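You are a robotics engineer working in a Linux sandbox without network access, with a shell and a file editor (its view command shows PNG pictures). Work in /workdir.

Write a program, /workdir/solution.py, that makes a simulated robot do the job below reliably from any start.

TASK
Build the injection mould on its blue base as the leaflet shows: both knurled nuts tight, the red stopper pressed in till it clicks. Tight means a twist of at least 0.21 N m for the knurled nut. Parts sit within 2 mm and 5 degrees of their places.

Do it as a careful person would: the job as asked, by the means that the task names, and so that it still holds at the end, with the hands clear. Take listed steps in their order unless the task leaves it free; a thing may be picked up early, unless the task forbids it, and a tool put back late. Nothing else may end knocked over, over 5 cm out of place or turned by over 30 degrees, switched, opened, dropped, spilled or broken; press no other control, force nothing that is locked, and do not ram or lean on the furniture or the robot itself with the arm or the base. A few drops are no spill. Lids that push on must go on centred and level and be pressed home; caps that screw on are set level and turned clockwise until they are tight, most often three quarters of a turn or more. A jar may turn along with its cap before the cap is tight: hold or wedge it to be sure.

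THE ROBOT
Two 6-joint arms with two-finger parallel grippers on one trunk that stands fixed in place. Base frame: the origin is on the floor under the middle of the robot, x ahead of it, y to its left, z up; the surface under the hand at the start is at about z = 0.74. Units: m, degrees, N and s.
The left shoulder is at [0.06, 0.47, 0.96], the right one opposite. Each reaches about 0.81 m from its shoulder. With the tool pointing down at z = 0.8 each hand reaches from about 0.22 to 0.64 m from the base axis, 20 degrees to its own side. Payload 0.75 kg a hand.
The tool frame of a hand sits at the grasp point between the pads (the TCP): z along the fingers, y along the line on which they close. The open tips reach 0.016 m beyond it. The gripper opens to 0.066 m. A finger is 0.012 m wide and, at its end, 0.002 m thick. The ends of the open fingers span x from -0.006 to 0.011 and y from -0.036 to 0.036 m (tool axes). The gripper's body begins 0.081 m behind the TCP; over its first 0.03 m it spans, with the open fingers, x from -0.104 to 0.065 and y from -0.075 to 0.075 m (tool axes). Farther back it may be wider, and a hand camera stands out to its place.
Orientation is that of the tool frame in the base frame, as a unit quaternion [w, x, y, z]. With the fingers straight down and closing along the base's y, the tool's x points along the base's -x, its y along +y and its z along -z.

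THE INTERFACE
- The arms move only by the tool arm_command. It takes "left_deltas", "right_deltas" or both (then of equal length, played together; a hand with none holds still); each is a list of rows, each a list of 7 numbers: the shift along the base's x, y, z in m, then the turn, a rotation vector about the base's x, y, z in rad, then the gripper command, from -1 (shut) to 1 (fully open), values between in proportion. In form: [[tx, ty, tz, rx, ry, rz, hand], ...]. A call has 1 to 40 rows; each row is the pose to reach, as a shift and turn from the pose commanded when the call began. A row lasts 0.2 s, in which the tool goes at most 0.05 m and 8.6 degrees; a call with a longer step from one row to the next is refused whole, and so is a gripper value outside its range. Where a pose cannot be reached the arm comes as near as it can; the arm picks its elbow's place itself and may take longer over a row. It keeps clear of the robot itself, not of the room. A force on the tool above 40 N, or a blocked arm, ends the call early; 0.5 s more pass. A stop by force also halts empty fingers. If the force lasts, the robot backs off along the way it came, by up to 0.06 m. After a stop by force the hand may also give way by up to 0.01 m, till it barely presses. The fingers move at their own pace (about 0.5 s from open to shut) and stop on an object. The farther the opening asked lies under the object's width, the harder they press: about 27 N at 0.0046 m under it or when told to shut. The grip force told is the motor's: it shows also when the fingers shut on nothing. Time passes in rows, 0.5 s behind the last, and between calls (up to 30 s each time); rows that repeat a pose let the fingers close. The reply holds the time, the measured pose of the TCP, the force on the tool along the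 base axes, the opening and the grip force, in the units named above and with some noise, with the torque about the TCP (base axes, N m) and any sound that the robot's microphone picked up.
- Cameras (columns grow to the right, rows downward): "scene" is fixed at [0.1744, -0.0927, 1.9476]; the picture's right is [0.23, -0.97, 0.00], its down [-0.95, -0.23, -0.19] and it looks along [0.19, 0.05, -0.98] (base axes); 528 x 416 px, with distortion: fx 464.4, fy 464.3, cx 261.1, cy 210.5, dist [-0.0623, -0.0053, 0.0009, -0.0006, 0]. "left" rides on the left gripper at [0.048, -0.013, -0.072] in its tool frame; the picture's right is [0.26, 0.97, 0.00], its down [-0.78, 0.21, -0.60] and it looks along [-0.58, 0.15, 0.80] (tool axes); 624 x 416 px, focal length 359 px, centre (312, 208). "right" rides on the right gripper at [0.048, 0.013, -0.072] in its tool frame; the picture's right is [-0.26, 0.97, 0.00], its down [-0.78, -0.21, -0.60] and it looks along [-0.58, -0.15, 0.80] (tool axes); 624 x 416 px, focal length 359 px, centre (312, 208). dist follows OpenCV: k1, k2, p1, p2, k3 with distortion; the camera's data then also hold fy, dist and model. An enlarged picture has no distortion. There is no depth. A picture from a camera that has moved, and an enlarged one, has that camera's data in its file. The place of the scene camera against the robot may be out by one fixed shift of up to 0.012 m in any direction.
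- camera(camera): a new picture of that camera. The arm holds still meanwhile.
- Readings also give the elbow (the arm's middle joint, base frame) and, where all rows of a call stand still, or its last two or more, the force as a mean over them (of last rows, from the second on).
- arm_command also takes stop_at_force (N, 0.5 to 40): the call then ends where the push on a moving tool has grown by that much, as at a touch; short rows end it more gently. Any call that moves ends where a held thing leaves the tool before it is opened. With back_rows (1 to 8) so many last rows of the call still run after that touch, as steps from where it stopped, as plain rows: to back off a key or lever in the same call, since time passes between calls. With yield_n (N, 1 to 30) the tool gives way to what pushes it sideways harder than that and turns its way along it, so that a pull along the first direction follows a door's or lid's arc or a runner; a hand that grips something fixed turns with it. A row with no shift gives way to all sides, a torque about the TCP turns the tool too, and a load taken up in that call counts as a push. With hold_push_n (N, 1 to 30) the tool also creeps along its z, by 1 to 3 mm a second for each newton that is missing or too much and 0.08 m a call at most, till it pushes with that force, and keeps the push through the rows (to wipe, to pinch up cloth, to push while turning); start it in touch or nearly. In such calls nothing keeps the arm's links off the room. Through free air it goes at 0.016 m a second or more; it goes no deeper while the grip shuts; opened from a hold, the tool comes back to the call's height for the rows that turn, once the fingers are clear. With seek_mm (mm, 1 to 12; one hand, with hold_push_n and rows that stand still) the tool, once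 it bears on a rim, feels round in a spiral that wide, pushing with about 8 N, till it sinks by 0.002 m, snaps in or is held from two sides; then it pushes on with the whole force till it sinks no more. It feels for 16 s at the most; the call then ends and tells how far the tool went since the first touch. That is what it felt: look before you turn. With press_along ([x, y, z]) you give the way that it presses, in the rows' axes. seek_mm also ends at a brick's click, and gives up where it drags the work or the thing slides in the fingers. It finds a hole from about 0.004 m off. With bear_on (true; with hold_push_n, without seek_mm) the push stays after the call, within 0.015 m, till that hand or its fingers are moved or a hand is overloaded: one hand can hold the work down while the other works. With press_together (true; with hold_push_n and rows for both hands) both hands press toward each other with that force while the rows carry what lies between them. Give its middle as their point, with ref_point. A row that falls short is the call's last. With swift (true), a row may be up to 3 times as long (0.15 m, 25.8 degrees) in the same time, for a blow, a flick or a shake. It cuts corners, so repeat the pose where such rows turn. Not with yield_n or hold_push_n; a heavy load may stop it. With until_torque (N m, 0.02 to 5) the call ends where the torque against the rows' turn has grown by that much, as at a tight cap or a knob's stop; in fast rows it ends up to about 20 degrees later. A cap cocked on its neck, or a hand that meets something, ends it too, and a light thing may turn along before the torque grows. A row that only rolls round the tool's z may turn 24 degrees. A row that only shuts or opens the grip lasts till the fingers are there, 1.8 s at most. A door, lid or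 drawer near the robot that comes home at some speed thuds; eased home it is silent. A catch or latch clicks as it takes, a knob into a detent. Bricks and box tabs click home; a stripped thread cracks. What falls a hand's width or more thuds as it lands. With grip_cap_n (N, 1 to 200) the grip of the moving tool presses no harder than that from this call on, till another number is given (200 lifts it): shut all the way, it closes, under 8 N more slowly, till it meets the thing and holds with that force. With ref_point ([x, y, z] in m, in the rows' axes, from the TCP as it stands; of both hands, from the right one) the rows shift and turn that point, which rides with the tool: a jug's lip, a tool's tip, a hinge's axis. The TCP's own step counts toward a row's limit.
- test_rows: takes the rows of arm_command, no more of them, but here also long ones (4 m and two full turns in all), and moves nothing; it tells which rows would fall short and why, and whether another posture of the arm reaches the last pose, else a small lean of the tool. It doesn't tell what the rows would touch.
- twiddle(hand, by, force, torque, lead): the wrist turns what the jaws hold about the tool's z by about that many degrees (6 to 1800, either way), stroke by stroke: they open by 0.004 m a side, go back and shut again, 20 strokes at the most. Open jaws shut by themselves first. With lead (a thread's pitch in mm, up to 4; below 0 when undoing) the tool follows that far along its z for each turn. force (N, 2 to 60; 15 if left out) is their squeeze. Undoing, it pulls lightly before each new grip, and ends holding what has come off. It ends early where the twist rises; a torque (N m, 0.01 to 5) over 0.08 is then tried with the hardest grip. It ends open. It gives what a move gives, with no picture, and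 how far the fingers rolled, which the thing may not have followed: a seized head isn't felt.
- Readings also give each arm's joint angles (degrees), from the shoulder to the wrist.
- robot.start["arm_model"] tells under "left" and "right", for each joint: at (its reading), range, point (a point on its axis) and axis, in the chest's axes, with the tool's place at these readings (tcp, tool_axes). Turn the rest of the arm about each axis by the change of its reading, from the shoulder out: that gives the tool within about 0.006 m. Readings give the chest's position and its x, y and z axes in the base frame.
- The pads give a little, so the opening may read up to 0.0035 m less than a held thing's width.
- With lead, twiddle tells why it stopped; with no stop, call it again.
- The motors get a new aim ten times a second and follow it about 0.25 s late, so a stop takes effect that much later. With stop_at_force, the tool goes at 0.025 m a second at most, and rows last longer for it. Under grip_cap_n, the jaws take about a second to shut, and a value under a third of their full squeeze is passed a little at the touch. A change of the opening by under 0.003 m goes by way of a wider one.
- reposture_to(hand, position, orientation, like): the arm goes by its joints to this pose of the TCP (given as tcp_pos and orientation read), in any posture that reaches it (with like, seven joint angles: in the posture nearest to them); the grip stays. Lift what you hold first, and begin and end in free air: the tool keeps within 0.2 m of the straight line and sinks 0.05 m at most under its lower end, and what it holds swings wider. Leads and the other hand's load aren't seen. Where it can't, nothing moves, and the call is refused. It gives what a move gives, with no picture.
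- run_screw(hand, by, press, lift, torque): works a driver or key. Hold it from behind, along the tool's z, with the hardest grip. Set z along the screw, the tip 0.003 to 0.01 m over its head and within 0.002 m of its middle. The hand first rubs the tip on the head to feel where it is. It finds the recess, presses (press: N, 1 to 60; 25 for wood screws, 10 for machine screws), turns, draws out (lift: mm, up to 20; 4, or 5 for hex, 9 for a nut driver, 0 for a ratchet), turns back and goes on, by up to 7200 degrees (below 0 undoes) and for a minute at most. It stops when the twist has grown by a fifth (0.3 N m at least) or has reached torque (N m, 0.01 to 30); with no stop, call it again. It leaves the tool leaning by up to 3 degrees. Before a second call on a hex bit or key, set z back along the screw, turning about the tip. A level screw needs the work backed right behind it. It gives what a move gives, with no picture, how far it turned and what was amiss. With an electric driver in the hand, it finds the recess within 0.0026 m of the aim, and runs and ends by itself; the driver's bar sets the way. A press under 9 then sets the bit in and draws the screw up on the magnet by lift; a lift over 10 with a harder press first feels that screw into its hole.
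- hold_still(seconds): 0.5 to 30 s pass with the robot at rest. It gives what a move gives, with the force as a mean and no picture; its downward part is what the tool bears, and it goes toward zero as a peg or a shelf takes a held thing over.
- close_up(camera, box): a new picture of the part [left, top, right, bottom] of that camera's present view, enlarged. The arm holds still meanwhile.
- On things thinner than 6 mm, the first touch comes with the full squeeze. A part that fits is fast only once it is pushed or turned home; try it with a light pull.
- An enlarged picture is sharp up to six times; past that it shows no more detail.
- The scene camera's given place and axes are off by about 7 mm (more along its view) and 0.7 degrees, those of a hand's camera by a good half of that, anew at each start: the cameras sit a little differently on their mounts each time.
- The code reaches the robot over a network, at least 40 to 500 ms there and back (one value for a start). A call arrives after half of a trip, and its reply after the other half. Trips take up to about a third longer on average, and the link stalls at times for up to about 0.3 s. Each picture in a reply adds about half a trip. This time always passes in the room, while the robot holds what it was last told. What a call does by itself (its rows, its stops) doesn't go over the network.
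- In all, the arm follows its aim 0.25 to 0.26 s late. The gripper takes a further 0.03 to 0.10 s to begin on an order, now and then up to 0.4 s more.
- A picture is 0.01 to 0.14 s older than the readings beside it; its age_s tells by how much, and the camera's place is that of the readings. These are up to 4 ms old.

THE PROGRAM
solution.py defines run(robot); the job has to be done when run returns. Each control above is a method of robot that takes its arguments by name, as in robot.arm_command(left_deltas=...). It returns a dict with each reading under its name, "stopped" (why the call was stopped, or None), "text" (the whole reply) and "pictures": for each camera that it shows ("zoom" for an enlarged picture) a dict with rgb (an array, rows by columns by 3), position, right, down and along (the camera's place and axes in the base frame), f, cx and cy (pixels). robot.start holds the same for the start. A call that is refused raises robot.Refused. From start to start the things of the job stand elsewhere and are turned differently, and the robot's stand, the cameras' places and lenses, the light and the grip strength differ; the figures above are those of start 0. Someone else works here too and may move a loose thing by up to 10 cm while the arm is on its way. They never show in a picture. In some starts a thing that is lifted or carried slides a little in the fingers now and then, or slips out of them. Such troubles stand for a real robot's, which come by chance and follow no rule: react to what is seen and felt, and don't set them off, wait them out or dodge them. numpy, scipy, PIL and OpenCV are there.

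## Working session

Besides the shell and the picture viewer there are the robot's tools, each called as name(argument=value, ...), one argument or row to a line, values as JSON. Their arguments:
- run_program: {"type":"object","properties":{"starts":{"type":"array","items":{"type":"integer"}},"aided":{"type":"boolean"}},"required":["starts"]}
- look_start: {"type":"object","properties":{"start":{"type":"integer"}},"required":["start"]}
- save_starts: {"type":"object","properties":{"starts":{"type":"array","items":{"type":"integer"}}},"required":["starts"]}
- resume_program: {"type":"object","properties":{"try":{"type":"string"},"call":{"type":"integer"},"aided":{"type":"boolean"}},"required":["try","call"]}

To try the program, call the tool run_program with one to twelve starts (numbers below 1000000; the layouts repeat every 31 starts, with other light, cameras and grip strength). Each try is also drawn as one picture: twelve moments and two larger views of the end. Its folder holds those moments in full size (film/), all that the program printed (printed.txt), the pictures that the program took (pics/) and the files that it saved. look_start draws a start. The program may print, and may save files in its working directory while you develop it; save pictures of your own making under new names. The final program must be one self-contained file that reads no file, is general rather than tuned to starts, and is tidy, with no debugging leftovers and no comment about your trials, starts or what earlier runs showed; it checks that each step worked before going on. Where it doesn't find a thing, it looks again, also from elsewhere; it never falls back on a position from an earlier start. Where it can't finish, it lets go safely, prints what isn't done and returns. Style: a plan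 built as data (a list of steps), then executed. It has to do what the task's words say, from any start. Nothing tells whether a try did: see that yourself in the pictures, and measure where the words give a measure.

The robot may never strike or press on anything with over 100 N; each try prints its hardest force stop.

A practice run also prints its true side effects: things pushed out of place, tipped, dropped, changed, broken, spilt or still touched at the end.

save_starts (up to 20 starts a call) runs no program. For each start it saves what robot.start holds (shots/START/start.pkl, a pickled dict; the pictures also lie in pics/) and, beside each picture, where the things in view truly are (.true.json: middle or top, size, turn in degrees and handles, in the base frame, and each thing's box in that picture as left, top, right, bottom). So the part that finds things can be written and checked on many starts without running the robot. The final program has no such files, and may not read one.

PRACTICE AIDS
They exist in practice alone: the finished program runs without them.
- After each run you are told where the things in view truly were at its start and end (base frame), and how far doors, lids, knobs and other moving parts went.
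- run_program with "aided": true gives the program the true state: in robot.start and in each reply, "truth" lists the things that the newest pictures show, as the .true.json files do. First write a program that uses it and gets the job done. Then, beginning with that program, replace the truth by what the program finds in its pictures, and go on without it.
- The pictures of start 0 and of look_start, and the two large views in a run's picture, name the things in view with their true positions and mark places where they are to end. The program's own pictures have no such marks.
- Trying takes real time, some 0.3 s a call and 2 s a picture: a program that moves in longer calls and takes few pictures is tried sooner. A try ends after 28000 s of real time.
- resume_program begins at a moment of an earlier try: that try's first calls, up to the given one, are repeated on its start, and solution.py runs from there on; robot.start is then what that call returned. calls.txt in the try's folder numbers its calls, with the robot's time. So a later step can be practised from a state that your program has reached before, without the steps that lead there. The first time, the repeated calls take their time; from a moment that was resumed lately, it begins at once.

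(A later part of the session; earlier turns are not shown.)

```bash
        views = [anchored(arm.sight.view(shot), self.scene.bench) for arm, own in zip(self.arms, shots) for shot in own]
        self.scene.search(views, list(self.scene.missing))

    def take_stock(self):
        """Calibrates arms and cameras on the trays, and finds the parts."""
        self.arms, self.scene = [Arm(self.robot, "left"), Arm(self.robot, "right")], None
        for arm in self.arms[::-1]:
            arm.reposture(arm.angles(arm.rest))
        shots = self.survey()
        bench = calibrate([arm.sight for arm in self.arms], shots)
        if bench is None:
            raise Trouble("the trays were not made out")
        self.scene = Scene(bench, find_leaflet([arm.sight.view(shot) for arm, own in zip(self.arms, shots) for shot in own], bench.frame))
        self.search_survey(shots)
        if self.scene.missing:
            self.search_survey([first + second for first, second in zip(shots, self.survey())])
        return True

    def need(self, kind):
        """Looks over the whole bench again unless the base, or a loose part of that kind, is known."""
        def known():
            return not self.scene.lacks(kind) or any(part.kind is kind for part in self.scene.loose)

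        if not known():
            self.park()
            self.search_survey(self.survey())
        if not known():
            raise Trouble(f"the {kind.name} was not found")

    def look_down(self, place, turn, distance):
        """Looks at a place with the nearer arm, from about that far (degrees) round it."""
        arm = min(self.arms, key=lambda arm: norm(place - arm.linkage.shoulder) + 0.1 * norm(place - arm.tool[:3, 3]))
        eye, outward = arm.sight.mount[:3, 3], heading(place - arm.linkage.shoulder)
        turns, leans = np.mgrid[-105:106:15, -15:31:5].reshape(2, -1)
        tools = np.array([pose(hand_turn(outward + a * DEG, b * DEG), place) for a, b in zip(turns, leans)])
        tools = tools @ shift(distance * unit(eye - 0.03 * Z) - eye)
        costs = tool_costs(arm, tools, OPEN, 0, self.scene.relief()) + np.abs(turns - turn) / 50
        self.park(arm)
        if costs.min() < NEVER:
            self.travel(arm, tools[costs.argmin()], OPEN)
        return arm

    def look_for(self, part):
        """Looks from three sides about the place where a part went missing."""
        place, views, part.frame = np.r_[part.frame[:2, 3], TABLE + 0.01], [], None
        for turn, least in ((0, None), (75, SURE), (-75, LIKELY)):
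            if part in self.scene.missing:
                views.append(anchored(self.look_down(place, turn, 0.32).look(), self.scene.bench))
                if least:
                    self.scene.search(views, [part], least)

    def travel(self, arm, goal, opening=None):
        """Takes the tool to a pose over all that is in the way; the fingers open on the way if there is room for it."""
        relief = self.scene.relief()
        if opening is not None and relief.clearance(arm.tool, finger_points(OPEN), 30) > 0.003:
            arm.opening = min(opening, OPEN)
        arm.follow(way_to(arm, goal, relief, carry(arm.grip, arm.held.points[::3]) if arm.held else np.zeros((0, 3))))
        if opening is not None and arm.opening != min(opening, OPEN):
            arm.set_jaws(opening)

    def park(self, but=None):
        for arm in self.arms:
            if arm is not but and norm(gap(arm.tool, arm.rest)[:3]) > 0.03:
                self.travel(arm, arm.sight.tool(np.r_[arm.angles(arm.rest)[:5], np.clip(arm.q[5], -0.8, 0.8)]))

    def foreseen(self, arm, q):
        """A view with the geometry that the camera has at those readings."""
        return arm.sight.view(Shot(self.robot.start["pictures"][arm.hand], q, arm.width), arm.load)

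    def close_view(self, arm, points, border=0.015):
        """A picture enlarged around the points."""
        whole = self.foreseen(arm, arm.q)
        pixels = whole.pixels(points)
        size = np.ptp(pixels, axis=0) + 2 * border * whole.focal / norm(points.mean(0) - whole.eye)
        share = max(*(size / whole.size), 0.25)
        if share > 0.75:
            return arm.look()
        corner = np.clip((pixels.min(0) + pixels.max(0) - share * whole.size) / 2, 0, (1 - share) * whole.size)
        return arm.look(np.r_[corner, corner + share * whole.size])

    def vantage(self, arm, over, point):
        """A pose near over from which the camera, past the held part, tells best where a point of the mould is."""
        scene, options = self.scene, []
        mould, relief = scene.mould(), scene.relief()
        lever = np.c_[np.eye(3), skew(scene.base[:3, 3] - point)] * np.array([[1], [1], [0.3]])
        points = np.vstack([carry(arm.grip, arm.held.points), finger_points(arm.girth), body_points(arm.linkage.side)])
        for aside in np.vstack([0 * X, 0.025 * spokes(8), 0.05 * spokes(8), 0.075 * spokes(8)]):
            tool = shift(aside) @ over
            tool[2, 3] += max(0.014 - relief.clearance(tool, points, 6), 0)
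            if not options or tool_costs(arm, tool, 0, 0) < NEVER:
                trace = Trace(self.foreseen(arm, arm.angles(tool)), mould, scene.base, [(arm.held.shape, tool @ arm.grip)])
                slopes = trace.slopes(scene.base)
                spread = np.trace(lever @ np.linalg.solve(slopes.T * trace.weight @ slopes / 6 + MOULD_PRIOR, lever.T))
                options.append((spread + (0.006 * norm(gap(tool, over))) ** 2 + (0.3 * MM) ** 2 * aside.any(), tool))
        note("  vantage", options[0][0] ** 0.5 / MM, min(o[0] for o in options) ** 0.5 / MM, gap(min(options, key=lambda option: option[0])[1], over)[:3] / MM)
        return min(options, key=lambda option: option[0])[1]

    def confirm(self, arm, part, spread=0.008):
        """Looks at a loose part from nearby and sets its pose right."""
        kind, scene, view = part.kind, self.scene, arm.look()
        screens = nearby(scene.things(part), part.frame[:3, 3], 0.15)
        tilt = 0.7 if np.abs(part.frame[2, :3]).max() > 0.9995 else 4
        found = locate(kind.shape, part.frame, view, stiffness(5, 5, 1, tilt, tilt, 5), spread, screens)
        standing_pin = kind is PIN and part.frame[2, 2] > 0.9  # it mirrors its surroundings, so only its outline tells
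        merit = found.score if standing_pin else merit_of(kind, found, [view], Relief(scene.floors + screens))
        note("  confirm", kind.name, merit, gap(found.frame, part.frame) / np.repeat([MM, DEG], 3), view=view.frame, items=[(kind.name, found.frame)])
        if merit < (0.3 if part.fresh or standing_pin else 0.45):
            scene.lose(part)
            raise Trouble(f"the {kind.name} is not where it was")
        part.frame = found.frame

    def check_grip(self, arm):
        """Looks how the part lies in the fingers; tells whether it could be made out."""
        kind, turn = arm.held, np.kron(np.eye(2), arm.tool[:3, :3])
        view, prior = self.close_view(arm, carry(arm.carried, kind.points)), turn @ stiffness(2, 0.5, 1.5, 1.5, 6, 1.5) @ turn.T
        screens = [(self.scene.mould().pegs(), self.scene.base)]
        fits = [locate(kind.shape, arm.carried, view, prior, 0.005, screens)]
        if fits[0].score < 0.62 or norm(gap(fits[0].frame, arm.carried) * [1, 1, 1, 0.04, 0.04, 0.04]) > 2 * MM:
            for sunk, turned in itertools.product((0, 5, 10), (0, -10, 10, -25, 25)):
                guess = shift(-sunk * MM * Z) @ arm.tool @ about(0.7 * TIP, Y * turned * DEG) @ arm.grip
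                found = locate(kind.shape, guess, view, prior, 0.005, screens, 1)
                fits.append(found._replace(score=found.score - 0.03))
        found = max(fits, key=lambda f: f.score)
        note("  grip", kind.name, found.score, gap(inv(arm.tool) @ found.frame, arm.grip) / np.repeat([MM, DEG], 3), view=view.frame, items=[(kind.name, found.frame)])
        if found.score > 0.35:
            arm.grip = inv(arm.tool) @ found.frame
        return found.score > 0.35

    def sight_mould(self, arm, screens=(), slightly=False):
        """Sets the mould's pose right by a new picture, which it gives back."""
        scene, view = self.scene, arm.look()
        screens = [(arm.held.shape, arm.carried)] if arm.held else screens
        if slightly:
            found = fit(scene.mould(), scene.base, [view], stiffness(0.5, 0.5, 0.3, 0.1, 0.1, 0.2), None, screens, (6, 4, 3))
        else:
            found = locate(scene.mould(), scene.standing(), view, MOULD_PRIOR, 0.008, screens)
        note("  mould", found.score, found.support, gap(found.frame, scene.base if slightly else scene.standing()) / np.repeat([MM, DEG], 3), view=view.frame, items=[("mould base", found.frame)] + [(s.kind.name, found.frame @ f) for s, f in scene.fitted.items()])
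        if found.score > 0.35:
            scene.base = found.frame
        elif not slightly:
            scene.lose(Part(BASE, scene.base))
            raise Trouble("the mould is not where it was")
        return view
E
cat > src/m_hand.py <<'E'


# ---------------------------------------------------------------- handling

def between_pads(kind, frame):
    """A part's pose in the tool's frame once the closing fingers have centred it and set it square."""
    if kind.round and abs(frame[1, 2]) < 0.7:
        turn = swing(frame[:3, 2], frame[:3, 2] * [1, 0, 1])
    else:
        across = frame[:3, np.abs(frame[1, :3]).argmax()]
        turn = swing(across, Y * across[1])
    return pose(rot(turn) @ frame[:3, :3], frame[:3, 3] * [1, 0, 1])


def top_of(kind, frame):
    return carry(frame, kind.points)[:, 2].max()


class Handler(Watcher):
    """Takes, puts down and drags things."""

    def approach(self, arm, part, tool, opening):
        """Looks at a part from over a pose, and goes down to that pose as the part truly lies."""
        kind, before = part.kind, part.frame
        up, depth = unit(Z - tool[:3, 1] * tool[2, 1]), top_of(kind, before) - carry(tool, TIP)[2]
        self.park(arm)
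        self.travel(arm, shift(up * (depth + 0.022)) @ tool, opening or OPEN)
        self.confirm(arm, part)
        change = gap(part.frame, before)
        if norm(change[:3]) > 0.006 or norm(change[3:]) > 6 * DEG:
            raise Trouble(f"the {kind.name} has moved")
        tool, arm.opening = part.frame @ inv(before) @ tool, min(opening, OPEN)
        arm.settle(shift(up * (depth + 0.006)) @ tool, 2 * MM)
        for _ in range(2):
            arm.glide(tool, 0.25)
            if gap(arm.tool, tool)[2] < 1.8 * MM:
                return
            tool = shift(-MM * Z) @ tool
        if gap(arm.tool, tool)[2] > 2 * MM + max(3 * MM, 0.35 * depth):
            raise Trouble(f"the fingers did not get down at the {kind.name}")

    def pick(self, part, move):
        arm, kind = move.arm, part.kind
        self.approach(arm, part, move.pick, move.girth + PLAY)
        grip = between_pads(kind, inv(arm.tool) @ part.frame)
        arm.set_jaws(0)
        note("  gripped", kind.name, arm.width / MM, "of", move.girth / MM, arm.reply[arm.hand + "_grasp_force"])
        if not -4.5 * MM < arm.width - move.girth < 2 * MM:
            self.scene.lose(part)
            arm.set_jaws(move.girth + PLAY)
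            raise Trouble(f"the fingers missed the {kind.name}")
        self.scene.loose.remove(part)
        arm.held, arm.grip, arm.girth = kind, grip, move.girth

    def release(self, arm, frame):
        """Lets go of the held part, which should come to rest at that pose, and lifts the fingers clear of it."""
        part, arm.held = Part(arm.held, frame), None
        self.scene.loose.append(part)
        arm.set_jaws(arm.girth + PLAY)
        arm.rise(top_of(part.kind, frame) - carry(arm.tool, TIP)[2] + 0.024)
        return part

    def put_down(self, arm, frame):
        self.travel(arm, shift(0.03 * Z) @ frame @ inv(arm.grip))
        self.check_grip(arm)
        if tool_costs(arm, shift(3 * MM * Z) @ frame[None] @ inv(arm.grip), arm.girth, 0, self.scene.relief(), 70 * DEG)[0] >= NEVER:
            frame = arm.held.resting(arm.carried[:3, :3], np.r_[frame[:2, 3], carry(frame, arm.held.points)[:, 2].min()])
        arm.bring(shift(0.006 * Z) @ frame)
        arm.bring(shift(-0.0015 * Z) @ frame, 0.12)
        self.confirm(arm, self.release(arm, frame))

    def shift_part(self, part, zone):
        """Puts a part somewhere outside a zone; tells whether there was a way to."""
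        scene = self.scene
        stations = [Station(part.frame[None], 0.03, 0)] + free_stations(part.kind, scene.bench.frame, scene.relief(part, [zone]))
        move = route(self.arms, part.kind, stations, range(1, len(stations)), scene.relief(part))
        if move:
            self.pick(part, move)
            self.put_down(move.arm, move.frame)
        return move is not None

    def drag_plate(self, part):
        """Draws a plate by one of its holes to where it can be grasped; tells whether there was a way to."""
        drag = drag_for(self.arms, part.kind, part.frame, self.scene.bench.frame, self.scene.relief(part))
        if drag:
            arm, start, end, frame = drag
            self.approach(arm, part, start, 0)
            before, part.frame = part.frame, frame
            arm.glide(end, 0.2)
            arm.glide(shift(gap(end, arm.tool)[:3] * [0.8, 0.8, 0]) @ end, 0.2)
            arm.follow([arm.q])
            note("  dragged", gap(end, start)[:3] / MM, gap(arm.tool, end)[:3] / MM, gap(frame, before)[5] / DEG)
            arm.glide(shift(0.01 * Z - 0.025 * arm.tool[:3, 2]) @ arm.tool)
            part.fresh = False
            self.scene.lose(part)
            self.look_for(part)
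        return drag is not None

    def free_part(self, part):
        """Makes a part easier to grasp; tells whether there was a way to."""
        around = Shape().rod(part.kind.size.max() / MM + 100, 0, 30), shift(part.frame[:3, 3])
        others = sorted(self.scene.loose, key=lambda other: norm(gap(other.frame, part.frame)[:3]))[1:]
        near = [other for other in others if nearby([(other.kind.shape, other.frame)], part.frame[:3, 3], part.kind.size.max() / 2 + 0.04)]
        return self.drag_plate(part) or any(self.shift_part(other, around) for other in near)

    def draw_base(self):
        """Clears a lane and draws the base by its pillars to where both arms reach it with upright hands."""
        scene = self.scene
        self.need(BASE)
        site = None if scene.placed else scene.best_site(self.arms)
        note("site", None if site is None else site[:3, 3] / MM, "from", scene.base[:3, 3] / MM) if not scene.placed else 0
        if site is not None:
            if any(self.shift_part(part, scene.lane(site)) for part in scene.in_lane(site)):
                return False
            self.park()
            self.tow({arm: self.grasp_pillar(arm, site) for arm in self.arms}, site)
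            for arm in self.arms:
                arm.set_jaws(PILLAR + 6 * MM + PLAY)
                arm.glide(shift(0.03 * Z - 0.03 * arm.tool[:3, 2]) @ arm.tool)
            self.sight_mould(arm)
            if norm(gap(scene.base, site)[:2]) > 0.012:
                raise Trouble("the base did not get to its site")
        scene.placed = True
        return True

    def grasp_pillar(self, arm, site):
        """Takes hold of the pillar on the arm's side; gives the tool's pose against the base."""
        scene = self.scene
        hold = pillar_hold(arm, scene.standing(), site, scene.relief())
        if hold is None:
            raise Trouble("the base's pillars cannot be reached")
        self.travel(arm, shift(0.03 * Z) @ scene.base @ hold @ shift(-0.03 * Z), PILLAR + 6 * MM + PLAY)
        self.sight_mould(arm)
        arm.glide(scene.base @ hold)
        arm.set_jaws(0)
        if abs(arm.width - PILLAR) > 4 * MM:
            raise Trouble("the fingers missed the pillar")
        return inv(scene.standing()) @ arm.tool

    def tow(self, holds, site):
        start, self.scene.base = self.scene.standing(), site
        way = gap(site, start)
        count = int(norm(way[:3]) / 0.012 + norm(way[3:]) / (4 * DEG)) + 4
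        shares = (1 - np.cos(np.pi * np.arange(1, count + 1) / count)) / 2
        drive({arm: arm.lead([arm.angles(nudge(start, share * way) @ hold) for share in shares]) for arm, hold in holds.items()})
        for _ in range(3):
            lags = {arm: np.clip(gap(site @ hold, arm.tool)[:3], -0.012, 0.012) * [1, 1, 0] for arm, hold in holds.items()}
            note("  lags", *[lag / MM for lag in lags.values()], *[arm.reply[arm.hand + "_ft_force"] for arm in holds])
            if max(map(norm, lags.values())) < 0.004:
                break
            drive({arm: [arm.linkage.angles(shift(share * lag) @ arm.linkage.tool(arm.aim)) for share in (0.3, 0.6, 0.9, 0.9)]
                   for arm, lag in lags.items()})
        drive({arm: arm.lead([arm.q] * 2) for arm in holds})

    def recover(self):
        """After a trouble: frees and lifts the hands, puts down what they hold, and looks for what has gone missing."""
        scene = self.scene
        for arm in self.arms:
            if arm.has_lost():
                back = arm.origin - arm.tool[:3, 3]
                scene.lose(Part(arm.held, shift(unit(back) * min(0.1, 0.7 * norm(back))) @ arm.carried))
                arm.held = None
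            if not arm.held and arm.opening < arm.width - 2 * MM:
                arm.set_jaws(arm.width + PLAY)
            if arm.adrift or scene.relief().clearance(arm.tool, finger_points(round(arm.width, 3)), 12) < 0.01:
                arm.rise(0.025)
        for arm in self.arms:
            if arm.held:
                stations = free_stations(arm.held, scene.bench.frame, scene.relief())
                frame = cheapest_pose(arm, stations, scene.relief())
                if frame is None:
                    frame = min((station.frames[0] for station in stations), key=lambda frame: norm(gap(frame, arm.rest)[:3]))
                    frame = arm.held.resting(arm.carried[:3, :3], np.r_[frame[:2, 3], carry(frame, arm.held.points)[:, 2].min()])
                self.put_down(arm, frame)
        for part in list(scene.missing):
            if part.frame is not None:
                self.look_for(part)
E
```

```text
(no output)
```

```bash
cd /workdir && ls -la . src dev runs | head -120 && wc -l src/*.py
```

```text
.:
total 140
drwxr-xr-x  8 agent agent  4096 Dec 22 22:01 .
drwxr-xr-x 22 root  root   4096 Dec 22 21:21 ..
drwxr-xr-x  2 agent agent  4096 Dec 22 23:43 dev
-rw-r--r--  1 agent agent   799 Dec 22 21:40 lay.py
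-rw-r--r--  1 agent agent   583 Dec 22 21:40 mont.py
drwxr-xr-x  2 agent agent  4096 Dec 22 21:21 pics
drwxr-xr-x 45 agent agent  4096 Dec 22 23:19 runs
drwxr-xr-x 33 agent agent  4096 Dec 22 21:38 shots
-rw-r--r--  1 agent agent 91739 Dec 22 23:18 solution.py
drwxr-xr-x  2 agent agent  4096 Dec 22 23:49 src
drwxr-xr-x  3 agent agent  4096 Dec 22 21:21 start0

dev:
total 88
drwxr-xr-x 2 agent agent 4096 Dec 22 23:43 .
drwxr-xr-x 8 agent agent 4096 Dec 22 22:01 ..
-rw-r--r-- 1 agent agent 1751 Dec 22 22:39 findtest.py
-rw-r--r-- 1 agent agent 1088 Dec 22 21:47 kin0.py
-rwxr-xr-x 1 agent agent  215 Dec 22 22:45 mk.sh
-rw-r--r-- 1 agent agent 1246 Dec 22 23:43 moves.py
-rwxr-xr-x 1 agent agent  220 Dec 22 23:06 n.sh
-rw-r--r-- 1 agent agent 1455 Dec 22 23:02 plantest.py
-rw-r--r-- 1 agent agent 1992 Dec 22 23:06 rec.py
-rw-r--r-- 1 agent agent  424 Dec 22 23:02 sub.py
-rw-r--r-- 1 agent agent 8562 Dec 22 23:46 tools.py
-rw-r--r-- 1 agent agent  905 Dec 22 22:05 trays.py
-rw-r--r-- 1 agent agent 1255 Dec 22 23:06 v.py
-rw-r--r-- 1 agent agent 1276 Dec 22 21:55 vis0.py
-rw-r--r-- 1 agent agent 2161 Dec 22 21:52 x0.py
-rw-r--r-- 1 agent agent 1121 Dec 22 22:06 x1.py
-rw-r--r-- 1 agent agent  672 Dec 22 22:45 x2.py
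-rw-r--r-- 1 agent agent  873 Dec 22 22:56 x3.py
-rw-r--r-- 1 agent agent  263 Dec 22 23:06 x4.py
-rw-r--r-- 1 agent agent 1815 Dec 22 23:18 x5.py

runs:
total 180
drwxr-xr-x 45 agent agent 4096 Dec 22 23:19 .
drwxr-xr-x  8 agent agent 4096 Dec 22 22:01 ..
drwxr-xr-x  4 agent agent 4096 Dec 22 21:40 003_start0
drwxr-xr-x  4 agent agent 4096 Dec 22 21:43 004_start0
drwxr-xr-x  4 agent agent 4096 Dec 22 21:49 005_start0
drwxr-xr-x  4 agent agent 4096 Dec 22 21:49 005_start4
drwxr-xr-x  4 agent agent 4096 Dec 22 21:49 005_start8
drwxr-xr-x  4 agent agent 4096 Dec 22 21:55 006_start0
drwxr-xr-x  4 agent agent 4096 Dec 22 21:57 007_start12
drwxr-xr-x  4 agent agent 4096 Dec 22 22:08 008_start0
drwxr-xr-x  4 agent agent 4096 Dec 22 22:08 008_start1
drwxr-xr-x  4 agent agent 4096 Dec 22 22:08 008_start17
drwxr-xr-x  4 agent agent 4096 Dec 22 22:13 009_start1
drwxr-xr-x  4 agent agent 4096 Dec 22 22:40 010_start0
drwxr-xr-x  4 agent agent 4096 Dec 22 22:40 010_start1
drwxr-xr-x  4 agent agent 4096 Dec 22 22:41 010_start10
drwxr-xr-x  4 agent agent 4096 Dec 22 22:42 010_start11
drwxr-xr-x  4 agent agent 4096 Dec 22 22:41 010_start2
drwxr-xr-x  4 agent agent 4096 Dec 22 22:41 010_start3
drwxr-xr-x  4 agent agent 4096 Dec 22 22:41 010_start4
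drwxr-xr-x  4 agent agent 4096 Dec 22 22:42 010_start5
drwxr-xr-x  4 agent agent 4096 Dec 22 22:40 010_start6
drwxr-xr-x  4 agent agent 4096 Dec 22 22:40 010_start7
drwxr-xr-x  4 agent agent 4096 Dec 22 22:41 010_start8
drwxr-xr-x  4 agent agent 4096 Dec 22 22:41 010_start9
drwxr-xr-x  4 agent agent 4096 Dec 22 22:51 011_start12
drwxr-xr-x  4 agent agent 4096 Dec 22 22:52 011_start13
drwxr-xr-x  4 agent agent 4096 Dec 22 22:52 011_start14
drwxr-xr-x  4 agent agent 4096 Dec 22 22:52 011_start15
drwxr-xr-x  4 agent agent 4096 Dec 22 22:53 011_start16
drwxr-xr-x  4 agent agent 4096 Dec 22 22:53 011_start17
drwxr-xr-x  4 agent agent 4096 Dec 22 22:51 011_start18
drwxr-xr-x  4 agent agent 4096 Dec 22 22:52 011_start19
drwxr-xr-x  4 agent agent 4096 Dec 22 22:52 011_start20
drwxr-xr-x  4 agent agent 4096 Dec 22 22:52 011_start21
drwxr-xr-x  4 agent agent 4096 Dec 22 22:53 011_start22
drwxr-xr-x  4 agent agent 4096 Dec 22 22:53 011_start23
drwxr-xr-x  4 agent agent 4096 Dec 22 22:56 012_start1
drwxr-xr-x  4 agent agent 4096 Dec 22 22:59 013_start1
drwxr-xr-x  4 agent agent 4096 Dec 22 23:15 014_start14
drwxr-xr-x  4 agent agent 4096 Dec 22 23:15 014_start22
drwxr-xr-x  4 agent agent 4096 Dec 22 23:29 015_start1
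drwxr-xr-x  4 agent agent 4096 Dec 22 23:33 015_start12
drwxr-xr-x  4 agent agent 4096 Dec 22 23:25 015_start14
drwxr-xr-x  4 agent agent 4096 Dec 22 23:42 015_start22

src:
total 128
drwxr-xr-x 2 agent agent  4096 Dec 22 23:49 .
drwxr-xr-x 8 agent agent  4096 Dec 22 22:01 ..
-rw-r--r-- 1 agent agent  2585 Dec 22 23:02 a_geom.py
-rw-r--r-- 1 agent agent  8083 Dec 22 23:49 b_shape.py
-rw-r--r-- 1 agent agent  9250 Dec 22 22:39 c_view.py
-rw-r--r-- 1 agent agent  5788 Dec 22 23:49 d_kin.py
-rw-r--r-- 1 agent agent  2203 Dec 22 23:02 e_bench.py
-rw-r--r-- 1 agent agent  3740 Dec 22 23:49 e_parts.py
-rw-r--r-- 1 agent agent  7429 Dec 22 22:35 f_calib.py
-rw-r--r-- 1 agent agent 11783 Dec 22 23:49 g_find.py
-rw-r--r-- 1 agent agent  7557 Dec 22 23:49 h_arm.py
-rw-r--r-- 1 agent agent 13519 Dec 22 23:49 i_plan.py
-rw-r--r-- 1 agent agent  6254 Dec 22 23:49 j_scene.py
-rw-r--r-- 1 agent agent  1863 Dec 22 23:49 k_steps.py
-rw-r--r-- 1 agent agent 10438 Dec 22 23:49 l_look.py
-rw-r--r-- 1 agent agent  9199 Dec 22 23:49 m_hand.py
   99 src/a_geom.py
  149 src/b_shape.py
  177 src/c_view.py
  105 src/d_kin.py
   46 src/e_bench.py
   54 src/e_parts.py
  139 src/f_calib.py
  223 src/g_find.py
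  148 src/h_arm.py
  210 src/i_plan.py
  107 src/j_scene.py
   36 src/k_steps.py
  175 src/l_look.py
  177 src/m_hand.py
 1845 total
```

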